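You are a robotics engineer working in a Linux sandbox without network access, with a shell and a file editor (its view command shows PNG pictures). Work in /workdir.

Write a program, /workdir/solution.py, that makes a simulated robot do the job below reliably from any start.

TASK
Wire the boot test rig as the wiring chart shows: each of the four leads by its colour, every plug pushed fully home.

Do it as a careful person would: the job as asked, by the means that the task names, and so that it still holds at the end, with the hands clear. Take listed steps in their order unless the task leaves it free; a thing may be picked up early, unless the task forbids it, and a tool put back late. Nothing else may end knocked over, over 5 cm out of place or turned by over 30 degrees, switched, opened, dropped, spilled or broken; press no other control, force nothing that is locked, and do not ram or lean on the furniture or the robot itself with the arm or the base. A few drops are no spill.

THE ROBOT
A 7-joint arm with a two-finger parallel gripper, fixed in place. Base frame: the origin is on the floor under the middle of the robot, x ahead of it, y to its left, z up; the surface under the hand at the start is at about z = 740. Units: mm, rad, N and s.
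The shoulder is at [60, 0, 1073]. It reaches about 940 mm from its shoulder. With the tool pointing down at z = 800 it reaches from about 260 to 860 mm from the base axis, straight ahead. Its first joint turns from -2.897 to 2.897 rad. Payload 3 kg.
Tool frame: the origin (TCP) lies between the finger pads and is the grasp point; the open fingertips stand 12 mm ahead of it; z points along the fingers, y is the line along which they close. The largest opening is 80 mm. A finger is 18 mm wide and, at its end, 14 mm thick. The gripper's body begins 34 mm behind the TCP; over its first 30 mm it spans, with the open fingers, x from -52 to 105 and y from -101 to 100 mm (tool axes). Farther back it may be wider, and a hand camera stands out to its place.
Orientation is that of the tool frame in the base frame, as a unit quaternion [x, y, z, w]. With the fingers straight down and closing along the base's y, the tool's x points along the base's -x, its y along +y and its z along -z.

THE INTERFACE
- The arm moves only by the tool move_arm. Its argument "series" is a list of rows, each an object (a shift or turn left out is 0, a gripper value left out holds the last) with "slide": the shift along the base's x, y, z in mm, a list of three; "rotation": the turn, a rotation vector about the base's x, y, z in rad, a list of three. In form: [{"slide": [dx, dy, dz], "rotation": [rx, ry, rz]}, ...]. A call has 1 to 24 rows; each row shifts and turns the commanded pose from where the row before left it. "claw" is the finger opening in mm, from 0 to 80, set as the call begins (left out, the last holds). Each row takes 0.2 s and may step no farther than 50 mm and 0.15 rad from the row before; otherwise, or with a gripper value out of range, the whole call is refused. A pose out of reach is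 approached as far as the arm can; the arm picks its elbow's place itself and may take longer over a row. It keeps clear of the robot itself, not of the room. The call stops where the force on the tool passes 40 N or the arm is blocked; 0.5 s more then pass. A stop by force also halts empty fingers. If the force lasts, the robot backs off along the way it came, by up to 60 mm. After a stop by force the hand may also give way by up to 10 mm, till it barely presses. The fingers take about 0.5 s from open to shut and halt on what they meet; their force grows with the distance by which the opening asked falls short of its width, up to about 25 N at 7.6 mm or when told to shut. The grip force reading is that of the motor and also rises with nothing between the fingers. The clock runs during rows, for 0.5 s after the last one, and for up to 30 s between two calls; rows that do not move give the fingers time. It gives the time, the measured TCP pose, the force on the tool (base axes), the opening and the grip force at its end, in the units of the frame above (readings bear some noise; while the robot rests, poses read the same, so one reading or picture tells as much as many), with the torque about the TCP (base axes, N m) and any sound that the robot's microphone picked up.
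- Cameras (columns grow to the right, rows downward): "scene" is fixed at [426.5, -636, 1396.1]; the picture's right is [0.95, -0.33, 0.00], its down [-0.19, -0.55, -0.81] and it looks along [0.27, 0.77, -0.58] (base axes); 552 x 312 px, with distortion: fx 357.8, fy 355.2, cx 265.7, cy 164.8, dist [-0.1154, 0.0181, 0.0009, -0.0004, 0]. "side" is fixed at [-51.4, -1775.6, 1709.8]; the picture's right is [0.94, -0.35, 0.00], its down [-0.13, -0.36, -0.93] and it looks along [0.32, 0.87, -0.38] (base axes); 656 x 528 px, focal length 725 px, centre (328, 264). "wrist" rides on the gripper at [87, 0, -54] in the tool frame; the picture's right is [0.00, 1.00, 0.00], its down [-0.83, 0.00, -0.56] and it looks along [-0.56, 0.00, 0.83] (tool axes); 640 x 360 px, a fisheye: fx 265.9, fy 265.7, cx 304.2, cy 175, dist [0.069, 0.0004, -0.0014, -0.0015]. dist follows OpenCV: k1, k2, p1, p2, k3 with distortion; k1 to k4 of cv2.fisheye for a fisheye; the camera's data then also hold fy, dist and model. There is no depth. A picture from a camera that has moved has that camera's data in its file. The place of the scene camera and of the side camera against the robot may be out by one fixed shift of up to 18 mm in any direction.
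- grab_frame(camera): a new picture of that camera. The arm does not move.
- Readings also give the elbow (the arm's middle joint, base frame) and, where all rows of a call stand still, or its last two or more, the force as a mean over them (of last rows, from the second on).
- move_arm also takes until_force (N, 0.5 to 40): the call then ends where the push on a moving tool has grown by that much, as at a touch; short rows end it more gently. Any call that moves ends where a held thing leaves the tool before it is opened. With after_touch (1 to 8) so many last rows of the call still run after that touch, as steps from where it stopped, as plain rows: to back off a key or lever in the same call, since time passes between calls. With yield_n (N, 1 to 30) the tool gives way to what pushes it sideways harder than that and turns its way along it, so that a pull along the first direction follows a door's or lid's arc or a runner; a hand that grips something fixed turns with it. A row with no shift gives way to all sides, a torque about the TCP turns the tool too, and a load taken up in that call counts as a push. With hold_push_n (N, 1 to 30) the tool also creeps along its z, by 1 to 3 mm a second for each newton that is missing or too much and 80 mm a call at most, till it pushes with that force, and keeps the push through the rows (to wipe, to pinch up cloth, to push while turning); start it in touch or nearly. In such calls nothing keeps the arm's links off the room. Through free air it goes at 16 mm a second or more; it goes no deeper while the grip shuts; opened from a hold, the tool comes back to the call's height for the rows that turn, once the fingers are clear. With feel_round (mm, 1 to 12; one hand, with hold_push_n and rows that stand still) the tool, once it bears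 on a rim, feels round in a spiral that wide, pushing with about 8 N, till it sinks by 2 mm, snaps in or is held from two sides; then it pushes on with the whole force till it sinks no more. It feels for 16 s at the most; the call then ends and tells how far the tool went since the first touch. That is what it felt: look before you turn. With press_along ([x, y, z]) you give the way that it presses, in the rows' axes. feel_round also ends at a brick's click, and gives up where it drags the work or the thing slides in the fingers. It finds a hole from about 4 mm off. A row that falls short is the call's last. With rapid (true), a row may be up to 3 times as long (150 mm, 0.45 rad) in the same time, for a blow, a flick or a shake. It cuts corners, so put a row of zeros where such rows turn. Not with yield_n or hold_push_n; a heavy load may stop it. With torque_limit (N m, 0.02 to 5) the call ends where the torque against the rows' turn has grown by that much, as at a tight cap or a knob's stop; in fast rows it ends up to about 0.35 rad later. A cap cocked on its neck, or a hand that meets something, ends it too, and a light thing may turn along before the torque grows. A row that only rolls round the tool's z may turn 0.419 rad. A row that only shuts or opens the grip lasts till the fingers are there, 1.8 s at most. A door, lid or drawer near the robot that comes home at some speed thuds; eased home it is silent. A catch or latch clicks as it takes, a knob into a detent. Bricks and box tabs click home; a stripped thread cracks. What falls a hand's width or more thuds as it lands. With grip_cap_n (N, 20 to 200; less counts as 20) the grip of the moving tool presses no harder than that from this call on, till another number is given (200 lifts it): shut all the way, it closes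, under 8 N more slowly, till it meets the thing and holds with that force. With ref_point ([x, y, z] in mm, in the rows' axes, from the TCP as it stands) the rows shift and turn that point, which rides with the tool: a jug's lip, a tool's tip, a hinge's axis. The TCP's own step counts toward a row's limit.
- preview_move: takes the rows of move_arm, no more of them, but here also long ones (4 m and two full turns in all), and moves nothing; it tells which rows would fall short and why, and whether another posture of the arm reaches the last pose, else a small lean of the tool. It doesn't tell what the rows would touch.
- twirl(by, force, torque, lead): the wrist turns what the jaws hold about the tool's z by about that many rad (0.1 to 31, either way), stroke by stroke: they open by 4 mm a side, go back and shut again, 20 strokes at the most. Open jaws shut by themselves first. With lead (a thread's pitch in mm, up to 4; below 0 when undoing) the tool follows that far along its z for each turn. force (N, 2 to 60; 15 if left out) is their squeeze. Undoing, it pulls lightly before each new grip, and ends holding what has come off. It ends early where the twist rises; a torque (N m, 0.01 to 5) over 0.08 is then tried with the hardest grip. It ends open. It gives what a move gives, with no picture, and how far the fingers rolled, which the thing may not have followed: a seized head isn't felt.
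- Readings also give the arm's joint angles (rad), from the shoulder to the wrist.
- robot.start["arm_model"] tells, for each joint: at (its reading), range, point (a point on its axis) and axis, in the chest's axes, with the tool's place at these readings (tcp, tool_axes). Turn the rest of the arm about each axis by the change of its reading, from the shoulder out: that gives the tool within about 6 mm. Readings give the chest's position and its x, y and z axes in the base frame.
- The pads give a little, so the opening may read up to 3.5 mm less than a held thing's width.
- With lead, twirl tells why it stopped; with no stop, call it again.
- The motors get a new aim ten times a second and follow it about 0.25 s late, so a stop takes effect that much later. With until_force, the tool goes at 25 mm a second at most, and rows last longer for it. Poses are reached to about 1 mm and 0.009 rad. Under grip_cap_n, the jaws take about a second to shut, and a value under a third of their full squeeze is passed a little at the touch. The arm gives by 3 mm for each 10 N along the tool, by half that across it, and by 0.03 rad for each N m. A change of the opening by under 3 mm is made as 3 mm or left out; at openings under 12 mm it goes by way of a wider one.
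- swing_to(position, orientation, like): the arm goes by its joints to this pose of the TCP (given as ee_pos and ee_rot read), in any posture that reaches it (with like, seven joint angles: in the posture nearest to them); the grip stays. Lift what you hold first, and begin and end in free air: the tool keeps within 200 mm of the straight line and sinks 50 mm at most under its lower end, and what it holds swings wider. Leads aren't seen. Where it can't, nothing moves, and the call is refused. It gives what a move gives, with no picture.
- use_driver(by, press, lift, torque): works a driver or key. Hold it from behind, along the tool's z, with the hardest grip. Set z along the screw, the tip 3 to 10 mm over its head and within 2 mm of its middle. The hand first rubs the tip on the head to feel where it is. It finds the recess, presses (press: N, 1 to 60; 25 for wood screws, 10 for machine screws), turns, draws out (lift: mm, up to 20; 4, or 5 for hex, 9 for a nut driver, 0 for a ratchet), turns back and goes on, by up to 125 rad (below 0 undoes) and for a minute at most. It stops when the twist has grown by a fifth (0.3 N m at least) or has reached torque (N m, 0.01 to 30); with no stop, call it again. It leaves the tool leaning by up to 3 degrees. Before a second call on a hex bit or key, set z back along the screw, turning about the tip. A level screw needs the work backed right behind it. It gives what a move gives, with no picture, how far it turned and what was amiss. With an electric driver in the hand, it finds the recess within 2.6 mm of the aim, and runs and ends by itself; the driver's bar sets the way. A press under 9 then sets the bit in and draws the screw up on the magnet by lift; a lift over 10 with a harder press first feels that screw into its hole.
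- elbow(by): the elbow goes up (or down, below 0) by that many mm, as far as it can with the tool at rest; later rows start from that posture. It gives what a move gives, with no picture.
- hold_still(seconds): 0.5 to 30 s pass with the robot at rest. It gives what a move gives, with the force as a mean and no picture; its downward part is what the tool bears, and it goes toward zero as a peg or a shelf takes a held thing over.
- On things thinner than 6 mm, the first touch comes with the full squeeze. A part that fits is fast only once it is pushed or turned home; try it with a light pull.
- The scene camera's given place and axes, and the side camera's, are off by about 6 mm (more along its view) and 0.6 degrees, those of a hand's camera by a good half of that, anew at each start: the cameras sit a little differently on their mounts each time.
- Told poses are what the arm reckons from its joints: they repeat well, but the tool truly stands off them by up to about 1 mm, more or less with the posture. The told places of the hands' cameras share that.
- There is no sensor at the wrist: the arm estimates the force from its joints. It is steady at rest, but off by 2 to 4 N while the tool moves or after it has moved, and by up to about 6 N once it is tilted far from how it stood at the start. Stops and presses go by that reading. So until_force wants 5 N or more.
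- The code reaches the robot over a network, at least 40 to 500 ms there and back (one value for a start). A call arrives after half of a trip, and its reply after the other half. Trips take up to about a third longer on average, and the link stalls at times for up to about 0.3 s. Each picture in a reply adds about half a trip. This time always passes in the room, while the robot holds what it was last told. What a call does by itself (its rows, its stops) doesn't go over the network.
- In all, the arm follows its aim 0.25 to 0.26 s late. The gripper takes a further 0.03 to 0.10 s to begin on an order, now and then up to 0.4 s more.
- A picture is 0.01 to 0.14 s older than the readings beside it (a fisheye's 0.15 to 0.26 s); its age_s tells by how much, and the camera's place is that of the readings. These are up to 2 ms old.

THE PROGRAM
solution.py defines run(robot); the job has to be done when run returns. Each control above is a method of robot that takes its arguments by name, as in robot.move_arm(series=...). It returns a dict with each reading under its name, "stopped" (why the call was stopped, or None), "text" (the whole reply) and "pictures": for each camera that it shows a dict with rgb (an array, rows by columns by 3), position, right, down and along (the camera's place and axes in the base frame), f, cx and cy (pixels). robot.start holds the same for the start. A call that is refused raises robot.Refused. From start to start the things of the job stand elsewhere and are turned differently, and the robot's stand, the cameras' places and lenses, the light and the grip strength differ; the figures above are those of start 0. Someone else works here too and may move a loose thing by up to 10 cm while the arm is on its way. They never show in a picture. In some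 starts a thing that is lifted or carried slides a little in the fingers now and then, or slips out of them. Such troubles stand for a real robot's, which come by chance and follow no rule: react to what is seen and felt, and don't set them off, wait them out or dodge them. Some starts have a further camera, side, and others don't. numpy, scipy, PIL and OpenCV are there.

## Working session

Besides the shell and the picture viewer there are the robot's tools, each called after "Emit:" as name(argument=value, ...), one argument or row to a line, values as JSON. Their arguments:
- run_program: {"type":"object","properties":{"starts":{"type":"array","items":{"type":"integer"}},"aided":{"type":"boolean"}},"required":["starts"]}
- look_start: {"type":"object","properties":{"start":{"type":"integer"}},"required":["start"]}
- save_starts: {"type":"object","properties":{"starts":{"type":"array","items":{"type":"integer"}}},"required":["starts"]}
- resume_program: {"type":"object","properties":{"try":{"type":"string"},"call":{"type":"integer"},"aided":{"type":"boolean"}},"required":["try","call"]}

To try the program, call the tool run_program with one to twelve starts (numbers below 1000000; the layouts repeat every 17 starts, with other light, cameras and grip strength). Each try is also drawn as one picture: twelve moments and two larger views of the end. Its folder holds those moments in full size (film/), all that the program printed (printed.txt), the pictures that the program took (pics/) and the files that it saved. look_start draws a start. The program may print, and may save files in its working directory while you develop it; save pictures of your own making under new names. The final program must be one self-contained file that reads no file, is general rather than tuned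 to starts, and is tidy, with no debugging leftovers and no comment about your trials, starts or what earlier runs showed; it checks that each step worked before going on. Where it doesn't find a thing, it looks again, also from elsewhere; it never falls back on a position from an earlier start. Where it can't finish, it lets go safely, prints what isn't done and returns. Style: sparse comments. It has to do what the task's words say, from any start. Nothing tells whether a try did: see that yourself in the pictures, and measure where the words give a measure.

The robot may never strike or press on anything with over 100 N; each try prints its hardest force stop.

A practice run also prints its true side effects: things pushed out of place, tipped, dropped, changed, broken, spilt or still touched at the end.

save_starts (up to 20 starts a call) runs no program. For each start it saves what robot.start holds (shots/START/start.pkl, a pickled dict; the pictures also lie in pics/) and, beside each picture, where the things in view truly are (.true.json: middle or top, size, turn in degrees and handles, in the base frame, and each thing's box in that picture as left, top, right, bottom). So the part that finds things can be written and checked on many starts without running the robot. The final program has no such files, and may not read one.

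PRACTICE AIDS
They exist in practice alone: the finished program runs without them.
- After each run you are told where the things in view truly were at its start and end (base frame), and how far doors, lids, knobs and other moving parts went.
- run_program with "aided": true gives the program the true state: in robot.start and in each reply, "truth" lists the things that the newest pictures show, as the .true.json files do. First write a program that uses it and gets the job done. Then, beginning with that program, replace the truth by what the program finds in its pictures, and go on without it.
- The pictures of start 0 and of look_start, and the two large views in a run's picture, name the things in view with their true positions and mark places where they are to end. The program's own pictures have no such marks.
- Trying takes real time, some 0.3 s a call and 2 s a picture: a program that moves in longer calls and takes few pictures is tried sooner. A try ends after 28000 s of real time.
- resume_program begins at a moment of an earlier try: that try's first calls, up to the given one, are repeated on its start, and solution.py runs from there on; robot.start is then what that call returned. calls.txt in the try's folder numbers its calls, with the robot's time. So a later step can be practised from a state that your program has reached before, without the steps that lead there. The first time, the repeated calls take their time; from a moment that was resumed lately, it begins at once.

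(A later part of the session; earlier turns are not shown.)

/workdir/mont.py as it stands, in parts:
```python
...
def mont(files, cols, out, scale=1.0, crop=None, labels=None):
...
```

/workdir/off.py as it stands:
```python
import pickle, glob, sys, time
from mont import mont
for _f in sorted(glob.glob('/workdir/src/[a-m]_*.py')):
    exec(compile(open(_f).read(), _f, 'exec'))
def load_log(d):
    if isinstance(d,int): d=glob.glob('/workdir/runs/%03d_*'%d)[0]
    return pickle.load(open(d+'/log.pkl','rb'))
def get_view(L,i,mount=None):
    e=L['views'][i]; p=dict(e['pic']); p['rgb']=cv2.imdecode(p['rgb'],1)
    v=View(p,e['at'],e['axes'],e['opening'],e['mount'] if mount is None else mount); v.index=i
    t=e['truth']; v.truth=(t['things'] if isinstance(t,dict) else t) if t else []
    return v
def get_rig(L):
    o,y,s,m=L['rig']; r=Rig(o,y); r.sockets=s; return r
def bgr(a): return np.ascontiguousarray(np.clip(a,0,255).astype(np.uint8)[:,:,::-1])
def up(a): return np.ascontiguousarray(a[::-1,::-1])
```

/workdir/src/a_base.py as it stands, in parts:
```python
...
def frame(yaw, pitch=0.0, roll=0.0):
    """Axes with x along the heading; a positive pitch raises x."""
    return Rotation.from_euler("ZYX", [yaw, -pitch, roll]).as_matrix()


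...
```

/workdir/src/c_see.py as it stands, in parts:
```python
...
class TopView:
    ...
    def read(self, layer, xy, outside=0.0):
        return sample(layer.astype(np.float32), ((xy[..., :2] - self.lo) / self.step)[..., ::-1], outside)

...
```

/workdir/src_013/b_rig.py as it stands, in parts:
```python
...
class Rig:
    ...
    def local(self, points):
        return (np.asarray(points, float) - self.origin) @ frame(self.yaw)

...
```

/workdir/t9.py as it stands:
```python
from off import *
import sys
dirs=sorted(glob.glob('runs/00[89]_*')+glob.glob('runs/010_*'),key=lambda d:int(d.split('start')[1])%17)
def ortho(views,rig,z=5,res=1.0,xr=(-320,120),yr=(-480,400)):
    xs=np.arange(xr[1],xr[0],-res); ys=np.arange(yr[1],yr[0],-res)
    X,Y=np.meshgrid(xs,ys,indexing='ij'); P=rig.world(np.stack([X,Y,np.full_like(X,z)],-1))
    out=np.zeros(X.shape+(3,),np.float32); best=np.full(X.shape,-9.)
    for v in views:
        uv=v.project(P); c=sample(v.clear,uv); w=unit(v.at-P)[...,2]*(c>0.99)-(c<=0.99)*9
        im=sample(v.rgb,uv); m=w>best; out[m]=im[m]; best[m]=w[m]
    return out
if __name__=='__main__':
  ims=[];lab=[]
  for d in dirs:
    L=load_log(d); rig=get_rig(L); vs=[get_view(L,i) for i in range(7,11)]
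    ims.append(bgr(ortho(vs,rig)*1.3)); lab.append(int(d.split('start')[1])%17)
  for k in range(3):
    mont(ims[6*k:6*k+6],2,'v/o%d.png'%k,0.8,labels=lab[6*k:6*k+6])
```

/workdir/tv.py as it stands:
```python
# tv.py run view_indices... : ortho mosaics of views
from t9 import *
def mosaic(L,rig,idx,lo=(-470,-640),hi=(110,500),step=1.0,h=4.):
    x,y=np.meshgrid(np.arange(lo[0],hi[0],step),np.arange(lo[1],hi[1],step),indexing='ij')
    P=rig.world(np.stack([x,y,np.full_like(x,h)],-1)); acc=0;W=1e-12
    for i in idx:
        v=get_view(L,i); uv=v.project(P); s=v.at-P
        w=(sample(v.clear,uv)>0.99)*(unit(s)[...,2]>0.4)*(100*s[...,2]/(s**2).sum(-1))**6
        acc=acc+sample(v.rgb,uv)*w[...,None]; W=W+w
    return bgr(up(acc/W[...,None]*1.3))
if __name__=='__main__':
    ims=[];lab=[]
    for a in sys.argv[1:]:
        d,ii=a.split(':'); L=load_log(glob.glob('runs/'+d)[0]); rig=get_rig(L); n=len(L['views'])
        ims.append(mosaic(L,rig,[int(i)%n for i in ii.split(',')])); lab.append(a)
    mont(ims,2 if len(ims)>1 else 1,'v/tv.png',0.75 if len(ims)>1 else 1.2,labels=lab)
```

```bash
cd /workdir && for s in 4 9; do grep -v '^      \|^   touch \|^real\|^  File\|^    ' runs/014_start$s/out.txt | cut -c1-230; done
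```

```text
STATE t 42.4 0 {'r': ([(-60, 56, -5, 0.75), (-75, -75, -7, 0.63)], 366, True), 'b': ([(-106, 114, -31, 0.83), (-48, 209, -29, 0.73)], 346, True), 'y': ([(-90, -150, 24, 0.7), (-31, -288, 21, 0.63)], 388, True), 'w': ([(-75, -230, 
   TOW [-207.96    4.71] 86.21 3.8 [-346.4    73.93] 0.0
   PULL red 138.44 [-138.44   69.22]
STATE t 73.1 0 {'r': ([(-231, -47, -31, 0.72), (-205, 103, -19, 0.7)], 358, True), 'b': ([(-47, 206, -30, 0.76), (-105, 112, -33, 0.64)], 350, True), 'y': ([(-89, -150, 23, 0.74), (-40, -294, 19, 0.56)], 378, True), 'w': ([(-74, -
   TOW [-193.96  227.07] 57.1 3.8 [-259.4   243.43] 0.0
   PULL black 65.44 [-65.44  16.36]
STATE t 103.3 0 {'r': ([(-204, 102, -19, 0.7), (-231, -47, -30, 0.66)], 364, True), 'b': ([(-109, 230, -25, 0.75), (-157, 143, -23, 0.65)], 348, True), 'y': ([(-30, -289, 21, 0.77), (-89, -150, 24, 0.71)], 390, True), 'w': ([(-74,
   TAKE black [-158.48  143.51] -23.44 0.88 to boot IN-
   INSERT black boot IN- True [ 1.165e+01  1.000e-02 -7.200e-01]
STATE t 130.7 1 {'b': ([(-102, 225, 52, 0.74)], 334, True)}
   TAKE black [-102.43  224.19] 52.01 0.91 to supply -
   INSERT black supply - True [11.4   0.06 -0.48]
STATE t 164.4 2 {'r': ([(-203, 103, -17, 0.74), (-231, -48, -31, 0.73)], 362, True), 'y': ([(-31, -290, 22, 0.76), (-89, -151, 24, 0.73)], 390, True), 'w': ([(-75, -231, 1, 0.81), (-127, -16, 5, 0.74)], 442, True)}
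   TOW [-243.99  -89.26] -66.13 3.8 [-368.42 -151.48] 0.0
   PULL white 124.44 [-124.44  -62.22]
STATE t 193.6 2 {'r': ([(-202, 103, -9, 0.76), (-281, -81, -43, 0.64)], 362, True), 'y': ([(-30, -288, 22, 0.78), (-89, -149, 23, 0.74)], 390, True), 'w': ([(-156, -189, 22, 0.8), (-295, -47, 29, 0.6)], 444, True)}
   TOW [-189.31 -272.81] -68.24 3.8 [-272.75 -251.95] 0.0
   PULL yellow 83.44 [-83.44  20.86]
STATE t 220.9 2 {'r': ([(-202, 105, -9, 0.74), (-282, -80, -43, 0.72)], 364, True), 'y': ([(-108, -289, 9, 0.71), (-146, -168, 6, 0.65)], 388, True), 'w': ([(-149, -186, 23, 0.74), (-298, -47, 32, 0.72)], 440, True)}
   TOW [-193.12 -172.15] 5.12 3.8 [-179.15 -153.04] 16.94
   SHIFT yellow [-135. -135.] 22.65
STATE t 249.2 2 {'r': ([(-201, 104, -9, 0.73), (-282, -80, -43, 0.69)], 360, True), 'y': ([(-108, -289, 10, 0.74), (-136, -135, 23, 0.7)], 388, True), 'w': ([(-150, -186, 23, 0.76), (-298, -48, 31, 0.6)], 438, True)}
   TAKE yellow [-109.82 -288.08] 11.15 0.9 to meter V
   INSERT yellow meter V True [12.13  0.23  0.34]
STATE t 276.2 3 {'y': ([(-138, -133, 17, 0.75)], 388, True)}
   TAKE yellow [-138.46 -133.4 ] 15.99 0.9 to boot SENSE
   INSERT yellow boot SENSE True [11.58  0.25 -0.04]
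STATE t 304.1 4 {'r': ([(-201, 104, -9, 0.75), (-281, -81, -44, 0.7)], 362, True), 'w': ([(-149, -187, 22, 0.75), (-297, -48, 31, 0.65)], 440, True)}
   TOW [-340.88 -197.12] -45.0 3.8 [-386.31 -219.84] 0.0
   PULL white 45.44 [-45.44 -22.72]
   TROUBLE the hand could not rise
   TROUBLE the hand could not rise
   TROUBLE the hand could not rise
   TROUBLE the hand could not rise
   TROUBLE the hand could not rise
   TROUBLE the hand could not rise
Traceback (most recent call last):
<run_path>.Trouble: the hand could not rise

STATE t 45.8 0 {'r': ([(-60, 30, 14, 0.61), (-28, -97, 13, 0.52)], 368, True), 'b': ([(-98, 310, 13, 0.7), (-74, 202, 11, 0.66)], 350, True), 'y': ([(-23, -340, 36, 0.48), (66, -463, 33, 0.45)], 392, True), 'w': ([(-94, -220, 1, 0
   TOW [-218.18  224.35] 100.21 3.8 [-341.86  224.35] 0.0
   PULL black 123.68 [-123.68    0.  ]
STATE t 75.9 0 {'r': ([(-28, -97, 13, 0.7), (-60, 32, 15, 0.66)], 368, True), 'b': ([(-216, 289, 4, 0.71), (-195, 195, 6, 0.69)], 346, True), 'y': ([(-25, -340, 36, 0.68), (63, -464, 33, 0.55)], 390, True), 'w': ([(-104, -19, 3, 0
   TOW [-182.18  -68.39] 106.35 3.8 [-267.62  -47.03] 0.0
   PULL red 85.44 [-85.44  21.36]
STATE t 107.9 0 {'r': ([(-135, 21, 0, 0.62), (-112, -95, 1, 0.62)], 370, True), 'b': ([(-197, 196, 7, 0.72), (-216, 290, 4, 0.72)], 346, True), 'y': ([(-24, -339, 37, 0.7), (63, -464, 33, 0.55)], 390, True), 'w': ([(-101, -20, 3, 
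   TOW [-135.     21.25] 0.0 10.5 [-135.   75.] 28.71
   SHIFT red [-135.   75.] 28.71
STATE t 138.0 0 {'r': ([(-135, 74, 29, 0.64), (-113, -96, 3, 0.61)], 366, True), 'b': ([(-216, 289, 4, 0.73), (-195, 195, 7, 0.69)], 346, True), 'y': ([(-24, -339, 36, 0.67), (63, -463, 33, 0.54)], 388, True), 'w': ([(-101, -20, 3
   TAKE red [-136.75   73.5 ] 28.57 0.89 to supply +
   INSERT red supply + True [11.63 -0.05  0.66]
STATE t 166.4 1 {'r': ([(-128, -40, -90, 0.64)], 346, True)}
   TOW [-128.25  -40.  ] -90.0 10.5 [-120.   45.] 35.73
   SHIFT red [-120.   45.] -54.27
STATE t 187.8 1 {'r': ([(-121, 47, -59, 0.66)], 380, True)}
   TAKE red [-120.88   49.05] -57.14 0.93 to boot IN+
   INSERT red boot IN+ True [11.23 -0.06 -0.08]
STATE t 223.2 2 {'b': ([(-216, 290, 4, 0.74), (-196, 195, 7, 0.73)], 346, True), 'y': ([(-24, -340, 37, 0.66), (64, -464, 33, 0.55)], 388, True), 'w': ([(-100, -14, 4, 0.64), (-94, -220, 0, 0.57)], 442, True)}
   TOW [ -95.33 -481.81] -55.37 3.8 [-269.76 -481.81] 0.0
   PULL yellow 174.44 [-174.44    0.  ]
STATE t 251.9 2 {'b': ([(-215, 289, 3, 0.77), (-195, 195, 6, 0.71)], 344, True), 'y': ([(-100, -493, 17, 0.65), (-162, -387, 9, 0.57)], 386, True), 'w': ([(-94, -221, 0, 0.64), (-100, -15, 3, 0.63)], 442, True)}
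   TAKE white [-102.25  -16.25] 1.43 0.83 to boot USB
   INSERT white boot USB True [9.23 0.19 0.28]
STATE t 276.8 3 {'w': ([(-94, -221, 0, 0.65)], 438, True)}
   TAKE white [ -95.25 -219.38] 1.43 0.78 to dock USB
   INSERT white dock USB True [9.01 0.03 0.33]
STATE t 306.1 4 {'b': ([(-216, 290, 3, 0.74), (-195, 195, 6, 0.72)], 346, True), 'y': ([(-100, -493, 17, 0.65), (-162, -387, 9, 0.59)], 388, True)}
   TAKE black [-197.31  195.44] 7.14 0.82 to boot IN-
   INSERT black boot IN- True [10.21 -0.06  0.28]
STATE t 332.1 5 {'b': ([(-158, 221, 70, 0.7)], 262, True)}
   TAKE black [-158.5   219.75] 70.29 0.9 to supply -
   INSERT black supply - True [11.13  0.2  -0.05]
STATE t 362.6 6 {'y': ([(-100, -492, 17, 0.65), (-162, -387, 9, 0.57)], 388, True)}
   TAKE yellow [-162.94 -387.68] 7.99 0.93 to boot SENSE
   INSERT yellow boot SENSE True [12.05 -0.15 -0.12]
STATE t 391.2 7 {'y': ([(-51, -280, -36, 0.62)], 398, True)}
   TOW [ -94.12 -249.31] -34.87 3.8 [-176.67 -194.29] -23.72
   SHIFT yellow [-150. -240.] -60.0
STATE t 411.9 7 {'y': ([(-150, -240, -60, 0.68)], 390, True)}
   TOW [-200.85  -92.39] 56.53 3.8 [-200.35  -47.83] 0.0
   SHIFT yellow [-150. -195.] -47.15
STATE t 432.1 7 {'y': ([(-165, -197, -66, 0.73)], 390, True)}
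   TAKE yellow [-164.01 -196.13] -64.84 0.91 to meter V
   INSERT yellow meter V False [ 7.29  0.11 -0.77]
   FEEL yellow meter V False [8.19 0.21 2.33]
   TROUBLE the yellow plug did not go into meter V
STATE t 484.9 7 {'y': ([(-138, -247, -45, 0.7)], 392, True)}
   TOW [-174.81  -94.76] 46.67 3.8 [-186.83  -58.13] 0.0
   SHIFT yellow [-150. -210.] -51.93
STATE t 504.9 7 {'y': ([(-167, -214, -40, 0.67)], 394, True)}
   TOW [-161.55 -218.28] -39.71 10.5 [-144.84 -184.73] -2.81
   SHIFT yellow [-150. -180.] -42.52
STATE t 524.7 7 {'y': ([(-145, -184, -30, 0.69)], 388, True)}
   TOW [-151.49 -180.41] -29.71 10.5 [-153.5  -233.94] -30.29
   SHIFT yellow [-150. -240.] -60.0
STATE t 544.6 7 {'y': ([(-150, -241, -61, 0.61)], 392, True)}
   TAKE yellow [-149.38 -239.38] -59.43 0.9 to meter V
   INSERT yellow meter V False [11.09  0.71  0.03]
   FEEL yellow meter V True [12.49  0.21  0.53]
Traceback (most recent call last):
<run_path>.Trouble: a move was stopped or fell short
```

```bash
cd /workdir && cat > ins.py <<'E'
import re,glob,sys,collections,numpy as np
D=collections.defaultdict(list)
for f in sorted(sum((glob.glob('runs/%s*/out.txt'%a) for a in sys.argv[1:]),[])):
    for l in open(f):
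        m=re.match(r'   (INSERT|FEEL) \w+ (.*) (True|False) \[(.*)\]',l)
        if m:
            v=np.array(m[4].split(),float)
            if m[1]=='INSERT' and m[3]=='True': D[m[2]].append(v)
            else: print(f[5:-8],m[1],m[2],m[3],v.round(1))
for k,v in D.items(): v=np.array(v); print('%-11s'%k,len(v),v.mean(0).round(1),v.min(0).round(1),v.max(0).round(1))
E
python3 ins.py 014; grep -B9 -A3 'INSERT yellow meter V False' runs/014_start9/out.txt | grep -v look | cut -c1-250 | sed 's/      move t//'
```

```text
014_start0 INSERT meter V False [-2.4 -1.6 -1.6]
014_start0 FEEL meter V False [ 2.7  0.8 -5.2]
014_start0 INSERT boot USB False [0.6 1.  0.1]
014_start0 FEEL boot USB True [9.4 0.3 0.2]
014_start0 INSERT boot IN+ False [-1.8 -0.5 -3.4]
014_start0 FEEL boot IN+ True [15.7  0.   2.7]
014_start2 INSERT supply - False [-3.3 -0.  -0.3]
014_start2 FEEL supply - True [10.9  0.4  0.8]
014_start3 INSERT supply - False [ 3.5 -0.1  0.3]
014_start3 FEEL supply - True [11.3 -0.2  2.2]
014_start6 INSERT boot IN- False [ 5.   0.  -1.9]
014_start6 FEEL boot IN- True [11.9 -0.6  2.4]
014_start9 INSERT meter V False [ 7.3  0.1 -0.8]
014_start9 FEEL meter V False [8.2 0.2 2.3]
014_start9 INSERT meter V False [11.1  0.7  0. ]
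014_start9 FEEL meter V True [12.5  0.2  0.5]
boot IN-    7 [11.5  0.1 -0.2] [10.2 -0.1 -1. ] [12.   0.5  0.4]
supply -    6 [11.   0.1 -0.1] [ 9.3 -0.1 -0.5] [11.6  0.2  0.6]
boot SENSE  8 [11.8  0.  -0.7] [10.9 -0.2 -2.5] [12.7  0.3  0.1]
meter V     7 [11.6  0.2  0.1] [10.6 -0.  -0.3] [12.1  0.3  0.4]
dock USB    7 [ 9.4 -0.  -0.1] [ 8.8 -0.2 -1. ] [9.8 0.2 0.3]
supply +    7 [11.9 -0.   0.1] [11.  -0.2 -0.2] [12.9  0.4  0.7]
boot USB    6 [ 9.1  0.1 -0.1] [ 8.8 -0.  -0.8] [9.4 0.2 0.3]
boot IN+    6 [11.8 -0.1  0. ] [10.7 -0.4 -0.5] [13.7  0.2  0.5]
   TAKE yellow [-164.01 -196.13] -64.84 0.91 to meter V
 442.0 [561.7, 67.1, 764.1] [-65.  21.  -0.] F [1.5, -0.6, -0.1] w 20.1 0.0 True {'claw': 20.5} [] q [0.8, 0.6, -0.6, 2.4, -0.3, 0.2, 1.7]
 444.8 [562.1, 68.0, 756.6] [-65.  21.   0.] F [1.0, 0.4, 0.4] w 20.1 0.0 False {'until_force': 6.0} ['stopped in row 11: the force on the tool changed by as much as was asked; t'] q [0.8, 0.6, -0.6, 2.4, -0.3, 0.2, 1.7]
   touch 0.35
 445.6 [562.4, 68.0, 757.9] [-65.  21.   0.] F [0.9, 0.5, -0.2] w 20.1 0.2 True {} [] q [0.8, 0.6, -0.6, 2.4, -0.3, 0.2, 1.7]
 446.7 [562.4, 68.0, 757.8] [-65.  21.   0.] F [1.3, 0.6, -0.2] w 10.0 22.3 True {'claw': 0.0} [] q [0.8, 0.6, -0.6, 2.4, -0.3, 0.2, 1.7]
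 450.2 [682.3, 32.9, 794.0] [-0. 21. -0.] F [1.8, 0.0, 0.9] w 10.0 22.5 True {} [] q [-0.1, 0.6, 0.0, 2.1, -0.5, 0.0, 0.5]
 453.8 [701.5, 32.9, 793.3] [ 0. 21. -0.] F [-2.9, -0.7, 0.9] w 10.0 21.6 False {'until_force': 21.0} ['stopped in row 15: the force on the tool changed by as much as was asked; t'] q [-0.1, 0.7, 0.1, 2.1, -0.5, 0.1, 0.5]
   INSERT yellow meter V False [ 7.29  0.11 -0.77]
 455.2 [698.4, 33.0, 793.0] [-0. 21.  0.] F [2.4, 0.7, -2.1] w 10.0 22.2 True {} [] q [-0.1, 0.7, 0.1, 2.1, -0.5, 0.1, 0.5]
 472.3 [702.4, 33.0, 796.4] [ 1. 20. -1.] F [-6.3, 8.2, -6.3] w 10.0 21.8 False {'hold_push_n': 26.0, 'feel_round': 6.0} ['the tool went since the first touch: [2.2, 0.0, 3.3]'] q [-0.1, 0.6, 0.1, 2.0, -0.5, 0.1, 0.4]
   FEEL yellow meter V False [8.19 0.21 2.33]
--
   TAKE yellow [-149.38 -239.38] -59.43 0.9 to meter V
 553.0 [576.2, 24.7, 764.0] [-59.  21.  -0.] F [1.7, -1.3, 0.2] w 20.4 0.1 True {'claw': 20.5} [] q [0.7, 0.6, -0.6, 2.4, -0.3, 0.1, 1.5]
 555.9 [576.6, 24.8, 756.9] [-59.  21.  -0.] F [0.8, -1.7, 2.0] w 20.2 0.1 False {'until_force': 6.0} ['stopped in row 12: the force on the tool changed by as much as was asked; t'] q [0.7, 0.6, -0.6, 2.4, -0.3, 0.1, 1.5]
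   touch 0.65
 556.6 [576.2, 23.9, 757.7] [-59.  21.  -0.] F [1.3, -1.4, 0.3] w 20.4 0.1 True {} [] q [0.7, 0.6, -0.6, 2.4, -0.3, 0.1, 1.5]
 557.8 [576.3, 23.8, 757.9] [-59.  21.  -0.] F [1.2, -1.5, 0.6] w 10.0 22.4 True {'claw': 0.0} [] q [0.7, 0.6, -0.6, 2.4, -0.3, 0.1, 1.5]
 558.8 [563.8, 24.3, 760.3] [-59.  21.  -0.] F [1.9, 0.0, -0.3] w 10.0 22.2 True {} [] q [0.7, 0.6, -0.6, 2.4, -0.3, 0.1, 1.5]
 562.0 [681.8, 32.0, 793.7] [-0. 21. -0.] F [1.0, -1.1, 1.4] w 10.0 21.8 True {} [] q [-0.0, 0.6, 0.0, 2.1, -0.5, 0.0, 0.5]
 565.8 [705.3, 33.5, 794.1] [-0. 21. -0.] F [-0.7, -0.4, 0.1] w 10.0 21.4 False {'until_force': 21.0} ['stopped in row 16: the force on the tool changed by as much as was asked; t'] q [-0.1, 0.7, 0.1, 2.0, -0.5, 0.1, 0.4]
   INSERT yellow meter V False [11.09  0.71  0.03]
 567.2 [703.9, 32.9, 794.0] [-0. 21.  0.] F [12.0, 0.9, -2.2] w 10.0 21.9 True {} [] q [-0.1, 0.7, 0.1, 2.1, -0.5, 0.1, 0.4]
 576.0 [706.7, 33.0, 794.6] [-0. 21.  0.] F [-1.5, -0.4, 1.1] w 10.0 22.1 False {'hold_push_n': 26.0, 'feel_round': 6.0} ['the tool went since the first touch: [2.2, 0.0, 0.4]', 'heard: snap', 'stopped in row 3: it sank and bears again, o
   FEEL yellow meter V True [12.49  0.21  0.53]
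```

```bash
cd /workdir && for s in 0 3 6; do echo == $s; grep -v '^      \|^   touch \|^real\|^  File\|^    \|INSERT.*True\|^STATE.*}, .*}, ' runs/014_start$s/out.txt | sed -E 's/, 0\.[0-9]+\)/)/g; s/, True\)/)/g; s/[][]//g; s/  +/ /g' | cut -c1-190; done; tail -qn1 runs/014*/out.txt
```

```text
== 0
STATE t 45.3 0 {'r': ((-53, 62, -13), (-85, -65, -15), 368), 'b': ((-61, 228, 14), (-33, 122, 15), 352), 'y': ((-14, -402, -28), 328, False), 'w': ((-159, -20, 25), (-72, -200, 23), 440)}
 TOW -206.4 33.27 75.64 3.8 -320.47 4.76 0.0
 PULL red 114.07 -114.07 -28.52
STATE t 103.4 0 {'r': ((-173, 61, 1), (-180, -29, 11), 362), 'b': ((-61, 228, 15), (-34, 121, 13), 348), 'y': ((-15, -404, -30), 332, False), 'w': ((-207, -19, 32), (-73, -200, 24), 444)}
 TOW -129.81 -315.93 64.55 3.8 -331.89 -214.89 0.0
 PULL yellow 202.08 -202.08 101.04
STATE t 133.2 0 {'r': ((-173, 60, -1), (-178, -30, 9), 360), 'b': ((-61, 229, 15), (-33, 122, 13), 350), 'y': ((-227, -312, -35), (-138, -246, -45), 388), 'w': ((-207, -19, 31), (-73, -200, 
 TOW -177.93 139.62 102.0 3.8 -257.84 139.62 0.0
 PULL black 79.91 -79.91 0. 
STATE t 160.9 0 {'r': ((-179, -28, 12), (-172, 59, -1), 366), 'b': ((-133, 209, 6), (-110, 114, 8), 350), 'y': ((-139, -246, -45), (-228, -313, -37), 366), 'w': ((-207, -18, 32), (-74, -201,
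 TAKE black -110.38 114.86 8.57 0.87 to boot IN-
STATE t 187.8 1 {'b': ((-128, 209, 55), 336)}
 TAKE black -127.89 208.62 54.3 0.9 to supply -
STATE t 218.6 2 {'r': ((-170, 61, 2), (-178, -29, 11), 366), 'y': ((-138, -247, -45), (-227, -313, -37), 388), 'w': ((-207, -19, 32), (-74, -201, 16), 442)}
 TOW -270.57 -158.15 -55.59 3.8 -394.95 -220.34 0.0
 PULL white 124.38 -124.38 -62.19
STATE t 273.2 2 {'r': ((-252, -152, -42), (-174, 60, 8), 364), 'y': ((-226, -247, -32), 400, False), 'w': ((-204, -194, 41), (-313, -75, 37), 436)}
 TOW -379.36 -276.94 82.88 3.8 -439.36 -276.94 0.0
 PULL yellow 60 -60 0
STATE t 300.3 2 {'r': ((-251, -153, -43), (-172, 61, 9), 366), 'y': ((-295, -314, 0), (-269, -252, -29), 386), 'w': ((-313, -75, 36), (-247, -192, 49), 434)}
 TOW -269.09 -252.25 -29.14 10.5 -225. -240. 29.81
 SHIFT yellow -225. -240. 0.67
STATE t 329.9 2 {'r': ((-252, -153, -43), (-173, 60, 9), 364), 'y': ((-296, -316, 8), (-224, -241, -8), 388), 'w': ((-314, -75, 37), (-247, -192, 52), 434)}
 TAKE yellow -226.69 -240.44 -7.99 0.75 to boot SENSE
STATE t 357.1 3 {'y': ((-227, -256, -97), 290)}
 TAKE yellow -227.04 -254.56 -97.14 0.7 to meter V
 INSERT yellow meter V False -2.35 -1.65 -1.61
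 FEEL yellow meter V False 2.74 0.76 -5.21
 TROUBLE the yellow plug did not go into meter V
STATE t 410.1 3 {'y': ((-162, -224, -63), 368)}
 TAKE yellow -162.12 -223.34 -63.44 0.89 to meter V
STATE t 440.0 4 {'r': ((-250, -152, -39), (-173, 60, 8), 366), 'w': ((-312, -76, 31), (-239, -191, 50), 434)}
 TAKE white -239.07 -190.06 52.29 0.73 to dock USB
STATE t 467.0 5 {'w': ((-314, -75, 111), 442)}
 TOW -314.38 -74.75 111.15 16 -195. -90. -51.15
 SHIFT white -195. -90. 60.0
STATE t 495.2 5 {'w': ((-197, -92, 59), 446)}
 TAKE white -196.38 -93.62 59.71 0.86 to boot USB
 INSERT white boot USB False 0.55 0.96 0.12
 FEEL white boot USB True 9.45 0.28 0.22
STATE t 528.7 6 {'r': ((-249, -153, -40), (-172, 61, 9), 364)}
 TAKE red -174.62 59.5 7.42 0.88 to supply +
STATE t 556.9 7 {'r': ((-231, 37, -98), 310)}
 TAKE red -230.75 37.88 -98.28 0.91 to boot IN+
 INSERT red boot IN+ False -1.78 -0.53 -3.38
 FEEL red boot IN+ True 15.72 0. 2.72
Traceback (most recent call last):
<run_path>.Trouble: a move was stopped or fell short

== 3
STATE t 44.8 0 {'r': ((-63, 1, 2), (-87, 135, 12), 368), 'b': ((-50, 373, 10), (-30, 265, 9), 350), 'y': ((-58, -317, 2), (-53, -468, 1), 390), 'w': ((-157, -101, -16), (-103, 93, -14), 440)
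 TOW -173.72 293.36 97.25 3.8 -340.72 293.36 0.0
 PULL black 167.0 -167. 0.
STATE t 76.1 0 {'r': ((-87, 133, 10), (-63, -1, 0), 366), 'b': ((-216, 371, 11), (-197, 259, 5), 346), 'y': ((-58, -316, 3), (-53, -468, 0), 388), 'w': ((-103, 91, -15), (-157, -104, -19), 4
 TOW -262.02 34.11 68.59 3.8 -356.46 10.5 0.0
 PULL white 94.44 -94.44 -23.61
STATE t 112.0 0 {'r': ((-87, 133, 10), (-63, -1, 1), 368), 'b': ((-215, 371, 11), (-198, 259, 5), 346), 'y': ((-58, -317, 3), (-53, -468, 0), 388), 'w': ((-185, 78, -5), (-220, -78, 4), 436)
 TAKE red -62.62 0. 1.72 0.9 to boot IN+
STATE t 139.2 1 {'r': ((-87, 136, 1), 366)}
 TAKE red -87.5 135.62 0.86 0.89 to supply +
STATE t 173.2 2 {'b': ((-215, 372, 12), (-197, 259, 4), 348), 'y': ((-58, -316, 3), (-53, -468, 0), 388), 'w': ((-219, -78, 5), (-183, 79, -4), 442)}
 TOW -196. -394.89 89.95 3.8 -336.44 -394.89 0.0
 PULL yellow 140.44 -140.44 0. 
STATE t 205.2 2 {'b': ((-216, 372, 11), (-198, 259, 4), 346), 'y': ((-195, -333, -5), (-192, -455, 5), 390), 'w': ((-219, -79, 4), (-183, 79, -4), 442)}
 TOW -211.89 -78.14 4.01 16 -189.17 -108.87 -37.62
 SHIFT white -195. -105. -33.61
STATE t 235.8 2 {'b': ((-215, 372, 12), (-197, 259, 4), 348), 'y': ((-196, -333, -5), (-193, -455, 5), 388), 'w': ((-195, -104, -16), (-184, 79, -16), 440)}
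 TAKE white -196.12 -103. -15.13 0.89 to dock USB
STATE t 263.8 3 {'w': ((-155, -38, 63), 402)}
 TAKE white -156.62 -39.75 63.44 0.9 to boot USB
STATE t 296.7 4 {'b': ((-215, 372, 11), (-197, 259, 4), 348), 'y': ((-195, -333, -5), (-192, -456, 5), 388)}
 TAKE black -197.56 259.06 4.84 0.91 to boot IN-
STATE t 323.8 5 {'b': ((-232, 219, 101), 284)}
 TAKE black -231.54 218.43 101.43 0.85 to supply -
 INSERT black supply - False 3.46 -0.12 0.27
 FEEL black supply - True 11.26 -0.22 2.17
STATE t 366.4 6 {'y': ((-195, -333, -5), (-192, -455, 5), 388)}
 TAKE yellow -196.06 -333.94 -5.7 0.88 to boot SENSE
STATE t 394.4 7 {'y': ((-166, -284, -74), 400)}
 TAKE yellow -166.49 -281.99 -73.44 0.92 to meter V
Traceback (most recent call last):
<run_path>.Trouble: a move was stopped or fell short

== 6
STATE t 43.2 0 {'r': ((-89, 29, -11), (-117, -98, -11), 362), 'b': ((-33, 220, -26), (17, 319, -24), 352), 'y': ((-57, -323, -2), (-64, -474, -3), 388), 'w': ((-98, -186, 25), (-185, -6, 27)
 TOW -220.14 35.68 45.67 3.8 -299.09 55.41 0.0
 PULL red 78.94 -78.94 19.74
STATE t 74.1 0 {'r': ((-153, -61, -13), (-168, 61, -7), 364), 'b': ((-34, 220, -27), (14, 320, -24), 350), 'y': ((-57, -322, -1), (-64, -474, -4), 390), 'w': ((-185, -6, 25), (-98, -188, 23)
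 TOW -200.01 -388.62 87.41 3.8 -342.45 -388.62 0.0
 PULL yellow 142.44 -142.44 0. 
STATE t 106.0 0 {'r': ((-153, -60, -12), (-169, 63, -5), 362), 'b': ((-33, 221, -27), (16, 320, -24), 352), 'y': ((-198, -452, 5), (-197, -329, -3), 388), 'w': ((-185, -4, 27), (-97, -187, 2
 TAKE white -186.16 -5.88 25.13 0.86 to boot USB
STATE t 131.7 1 {'w': ((-98, -188, 27), 434)}
 TAKE white -99. -186.5 29.71 0.82 to dock USB
STATE t 162.6 2 {'r': ((-152, -62, -15), (-168, 61, -7), 366), 'b': ((-33, 220, -27), (15, 320, -24), 350), 'y': ((-198, -452, 5), (-197, -329, -3), 388)}
 TOW -130.15 331.13 60.78 3.8 -294.59 331.13 0.0
 PULL black 164.44 -164.44 0. 
STATE t 191.4 2 {'r': ((-168, 60, -7), (-152, -62, -14), 366), 'b': ((-141, 339, -12), (-182, 253, -9), 346), 'y': ((-198, -451, 5), (-197, -328, -3), 388)}
 TOW -168.19 60.44 -7.14 10.5 -150. 90. 27.86
 SHIFT red -150. 90. 20.73
STATE t 221.9 2 {'r': ((-153, -63, -12), (-149, 89, 15), 370), 'b': ((-141, 339, -12), (-181, 253, -9), 346), 'y': ((-198, -452, 5), (-197, -329, -3), 388)}
 TAKE red -150.75 89. 14.3 0.88 to supply +
STATE t 249.5 3 {'r': ((-121, 41, -53), 340)}
 TAKE red -123. 44. -53.44 0.91 to boot IN+
STATE t 279.6 4 {'b': ((-141, 339, -13), (-181, 253, -9), 346), 'y': ((-198, -451, 5), (-197, -328, -3), 388)}
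 TAKE black -181.88 253.51 -8.57 0.85 to boot IN-
 INSERT black boot IN- False 5.01 0.03 -1.88
 FEEL black boot IN- True 11.91 -0.56 2.42
STATE t 317.3 5 {'b': ((-115, 212, 53), 314)}
 TOW -157.76 156.29 51.59 3.8 -213.32 129.45 -6.27
 TROUBLE the lead was missed
STATE t 335.2 5 {'b': ((-117, 215, 60), 352)}
 TOW -159.76 151.97 53.95 3.8 -208.01 117.29 0.0
 TROUBLE the lead was missed
STATE t 352.9 5 {'b': ((-117, 215, 59), 356)}
 TOW -162.29 146.6 53.26 3.8 -210.42 111.94 0.0
 SHIFT black -165. 180. 46.57
STATE t 372.5 5 {'b': ((-238, 122, 91), 346)}
 TAKE black -243.31 120.56 100.86 0.76 to supply -
STATE t 402.9 6 {'y': ((-198, -452, 5), (-197, -329, -3), 390)}
 TAKE yellow -198.62 -329.25 -4.01 0.91 to boot SENSE
STATE t 429.4 7 {'y': ((-166, -285, -75), 398)}
 TAKE yellow -166.43 -282.81 -75.13 0.94 to meter V
Traceback (most recent call last):
<run_path>.Trouble: a move was stopped or fell short

real 869.03 cpu 70.84
real 599.75 cpu 41.59
real 535.79 cpu 35.04
real 604.04 cpu 47.48
real 501.59 cpu 46.44
real 571.92 cpu 36.95
real 671.69 cpu 50.63
real 839.59 cpu 59.89
```

```bash
cd /workdir && cat > t19.py <<'E'
# TAKE estimates against truth
from t9 import *
import re
E=[]; ims=[]; lab=[]
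for d in sorted(glob.glob('runs/%s*'%sys.argv[1])):
    L=load_log(d); rig=get_rig(L); lines=open(d+'/out.txt').read().split('\n')
    for k,l in enumerate(lines):
        if l.startswith('      look'): last=int(l.split()[1])
        m=re.match(r'   TAKE (\w+) \[(.*)\] (\S+) (\S+) to (.*)',l)
        if not m: continue
        at=np.array(m[2].split(),float); yaw=float(m[3]); v=get_view(L,last)
        res=next(x for x in lines[k:] if 'INSERT' in x or 'TROUBLE' in x); ok='True' in res
        ts=[t for t in v.truth if t['name']==m[1]+' plug']
        if not ts: continue
        t=min(ts,key=lambda t:np.linalg.norm(rig.local(t['centre'])[:2]-at)); c=rig.local(t['centre'])
        e=(at-c[:2])@frame(np.radians(yaw))[:2,:2]; dy=(yaw-t['yaw']-90+180)%360-180
        E.append((*e,c[2],dy,ok))
        if not ok:
            print(d[5:],m[1],m[5],'err',e.round(1),'z %.1f dyaw %.1f'%(c[2],dy),t.get('size'),res[-40:])
            from tv import mosaic
            ims.append(mosaic(L,rig,[last],at-75,at+75,0.5)); lab.append(d[9:]+' '+m[5])
E=np.array(E); g=E[E[:,4]>0]; print(len(g),g.mean(0).round(1),g.std(0).round(1),np.abs(g).max(0).round(1))
mont(ims,4,'v/tv.png',1.0,labels=lab)
E
python3 t19.py 014
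```

```text
014_start0 yellow meter V err [-2.8  0.6] z 3.7 dyaw -1.1 [11.0, 11.0, 53.0] yellow meter V False [-2.35 -1.65 -1.61]
014_start0 white boot USB err [ 1.5 -1.4] z 4.7 dyaw 0.7 [16.0, 9.0, 48.0] RT white boot USB False [0.55 0.96 0.12]
014_start0 red boot IN+ err [-3.3  0.4] z 2.7 dyaw -1.3 [11.0, 11.0, 53.0] T red boot IN+ False [-1.78 -0.53 -3.38]
014_start2 black supply - err [-4.1  0. ] z 5.7 dyaw 0.4 [11.0, 11.0, 53.0] black supply - False [-3.31 -0.05 -0.32]
014_start3 black supply - err [-3.6 -0.1] z 4.1 dyaw 1.4 [11.0, 11.0, 53.0] black supply - False [ 3.46 -0.12  0.27]
014_start6 black boot IN- err [-0.8  0.3] z 4.8 dyaw -0.6 [11.0, 11.0, 53.0] black boot IN- False [ 5.01  0.03 -1.88]
014_start9 yellow meter V err [-1.5  0.9] z 5.2 dyaw 0.2 [11.0, 11.0, 53.0] yellow meter V False [ 7.29  0.11 -0.77]
014_start9 yellow meter V err [-0.9  1.5] z 6.2 dyaw -0.4 [11.0, 11.0, 53.0] yellow meter V False [11.09  0.71  0.03]
54 [-0.6 -0.   4.7  0.   1. ] [1.5 0.6 0.9 0.7 0. ] [3.7 1.5 6.7 2.1 1. ]
```

View /workdir/v/tv.png

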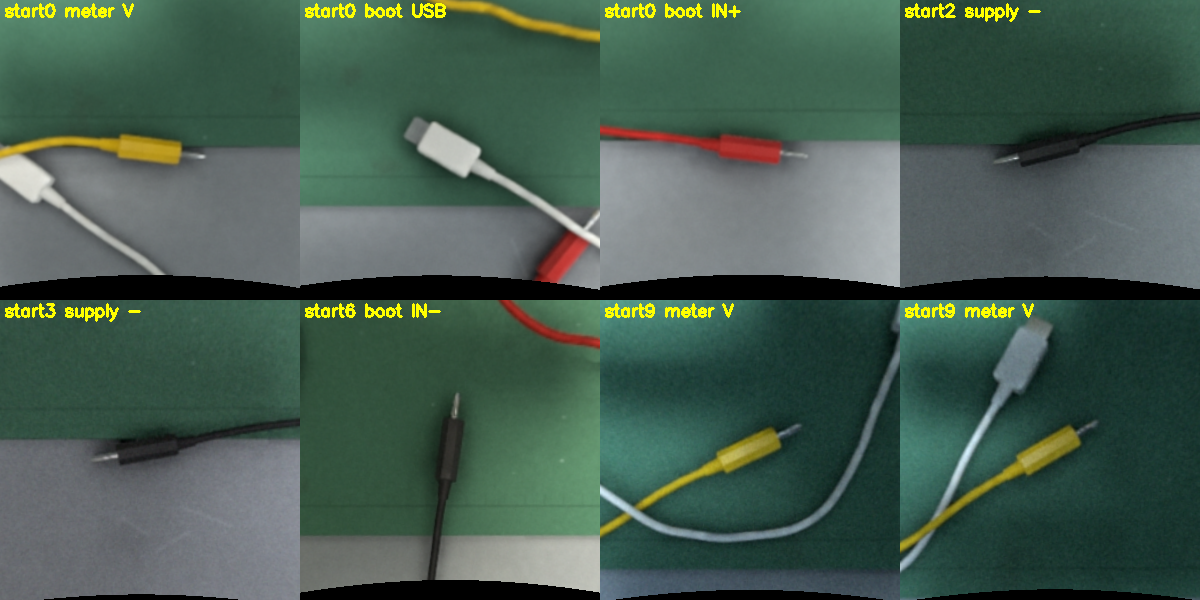

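```bash
cd /workdir && grep -B4 'the lead was missed' runs/014_start6/out.txt | cut -c1-130| sed 's/      move t//'; grep -B2 'STATE t 317.3\|STATE t 352.9\|STATE t 372.5' runs/014_start6/out.txt | grep look;  grep -B3 'STATE t 391.2\|STATE t 411.9' runs/014_start9/out.txt | grep look; grep -h 'passed its' runs/014*/out.txt | cut -c1-150
```

```text
   touch 3.98
 327.9 [623.6, 311.1, 758.4] [51. -0. -0.] F [1.1, -0.2, -0.8] w 18.2 0.4 True {} [] q [0.5, 0.8, 0.0, 1.8, -0.0, 0.6,
 329.0 [623.6, 311.1, 758.5] [51. -0. -0.] F [1.3, 0.0, -0.8] w 0.0 27.9 True {'claw': 0.0} [] q [0.5, 0.8, 0.0, 1.8, 
 330.2 [623.6, 311.1, 758.5] [51. -0. -0.] F [1.2, 0.2, -1.2] w 18.0 0.0 True {'claw': 17.8} [] q [0.5, 0.8, 0.0, 1.8,
   TROUBLE the lead was missed
--
   touch 3.58
 345.7 [621.6, 307.1, 757.9] [54.  0. -0.] F [-0.3, -0.7, 1.2] w 17.6 0.0 True {} [] q [0.5, 0.8, 0.0, 1.8, -0.0, 0.6,
 346.8 [621.6, 307.1, 758.1] [54.  0. -0.] F [0.0, -0.7, 1.2] w 0.0 30.1 True {'claw': 0.0} [] q [0.5, 0.8, 0.0, 1.8, 
 347.8 [621.6, 307.1, 758.1] [54.  0. -0.] F [-0.1, -0.5, 0.5] w 18.0 0.0 True {'claw': 17.8} [] q [0.5, 0.8, 0.0, 1.8
   TROUBLE the lead was missed
      look 41
      look 43
      look 44
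      look 45
      look 46
      look 47
      move t 229.3 [510.0, -2.4, 753.6] [-56.  -0.   0.] F [-0.2, -0.3, 0.5] w 17.4 0.1 False {'until_force': 6.0} ['stopped in row 12: the force on t
      move t 421.7 [613.9, -59.0, 757.7] [-63.  21.   0.] F [-1.3, 0.4, 0.8] w 20.5 0.0 False {'until_force': 6.0} ['stopped in row 10: the force on t
      move t 217.0 [517.9, 127.4, 754.2] [ 4. -0. -0.] F [2.7, 1.3, -0.9] w 30.6 0.0 False {'until_force': 6.0} ['stopped in row 10: the force on the 
      move t 247.1 [523.4, 104.6, 755.9] [-15.  12.  -0.] F [2.1, 0.1, 1.5] w 25.6 0.1 False {'until_force': 6.0} ['stopped in row 11: the force on th
      move t 263.1 [617.1, 238.4, 756.1] [ 1. 12. -0.] F [-1.0, -0.4, 0.0] w 26.0 0.0 False {'until_force': 6.0} ['stopped in row 11: the force on the
```

```bash
cd /workdir && grep -h '   touch' runs/014*/out.txt | awk '{print $2}' | python3 -c "
import sys,numpy as np
a=np.array([float(x) for x in sys.stdin]); print(len(a)); print(np.histogram(a,np.arange(-3,4.6,0.5)))"; grep -rh -o 'passed its limit at 40 N[^]]*' runs/00*/ --include=*.txt | sort | uniq -c | sort -rn | head -3 | cut -c1-400;  python3 tv.py 014_start6:41,42 014_start6:45,46 014_start9:46,47 014_start9:48,49; grep -n 'look\|STATE t 391\|STATE t 411' runs/014_start9/out.txt | grep -B3 -A2 STATE | cut -c1-40 | tr '\n' ' '
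```

```text
108
(array([ 0,  2,  6,  2,  0,  6, 66, 22,  1,  0,  0,  0,  0,  2,  1]), array([-3. , -2.5, -2. , -1.5, -1. , -0.5,  0. ,  0.5,  1. ,  1.5,  2. ,
        2.5,  3. ,  3.5,  4. ,  4.5]))
248:      look 44 262:      look 45 264:      look 46 265:STATE t 391.2 7 {'y': ([(-51, -280,  280:      look 47 281:STATE t 411.9 7 {'y': ([(-150, -240, 296:      look 48 300:      look 49 
```

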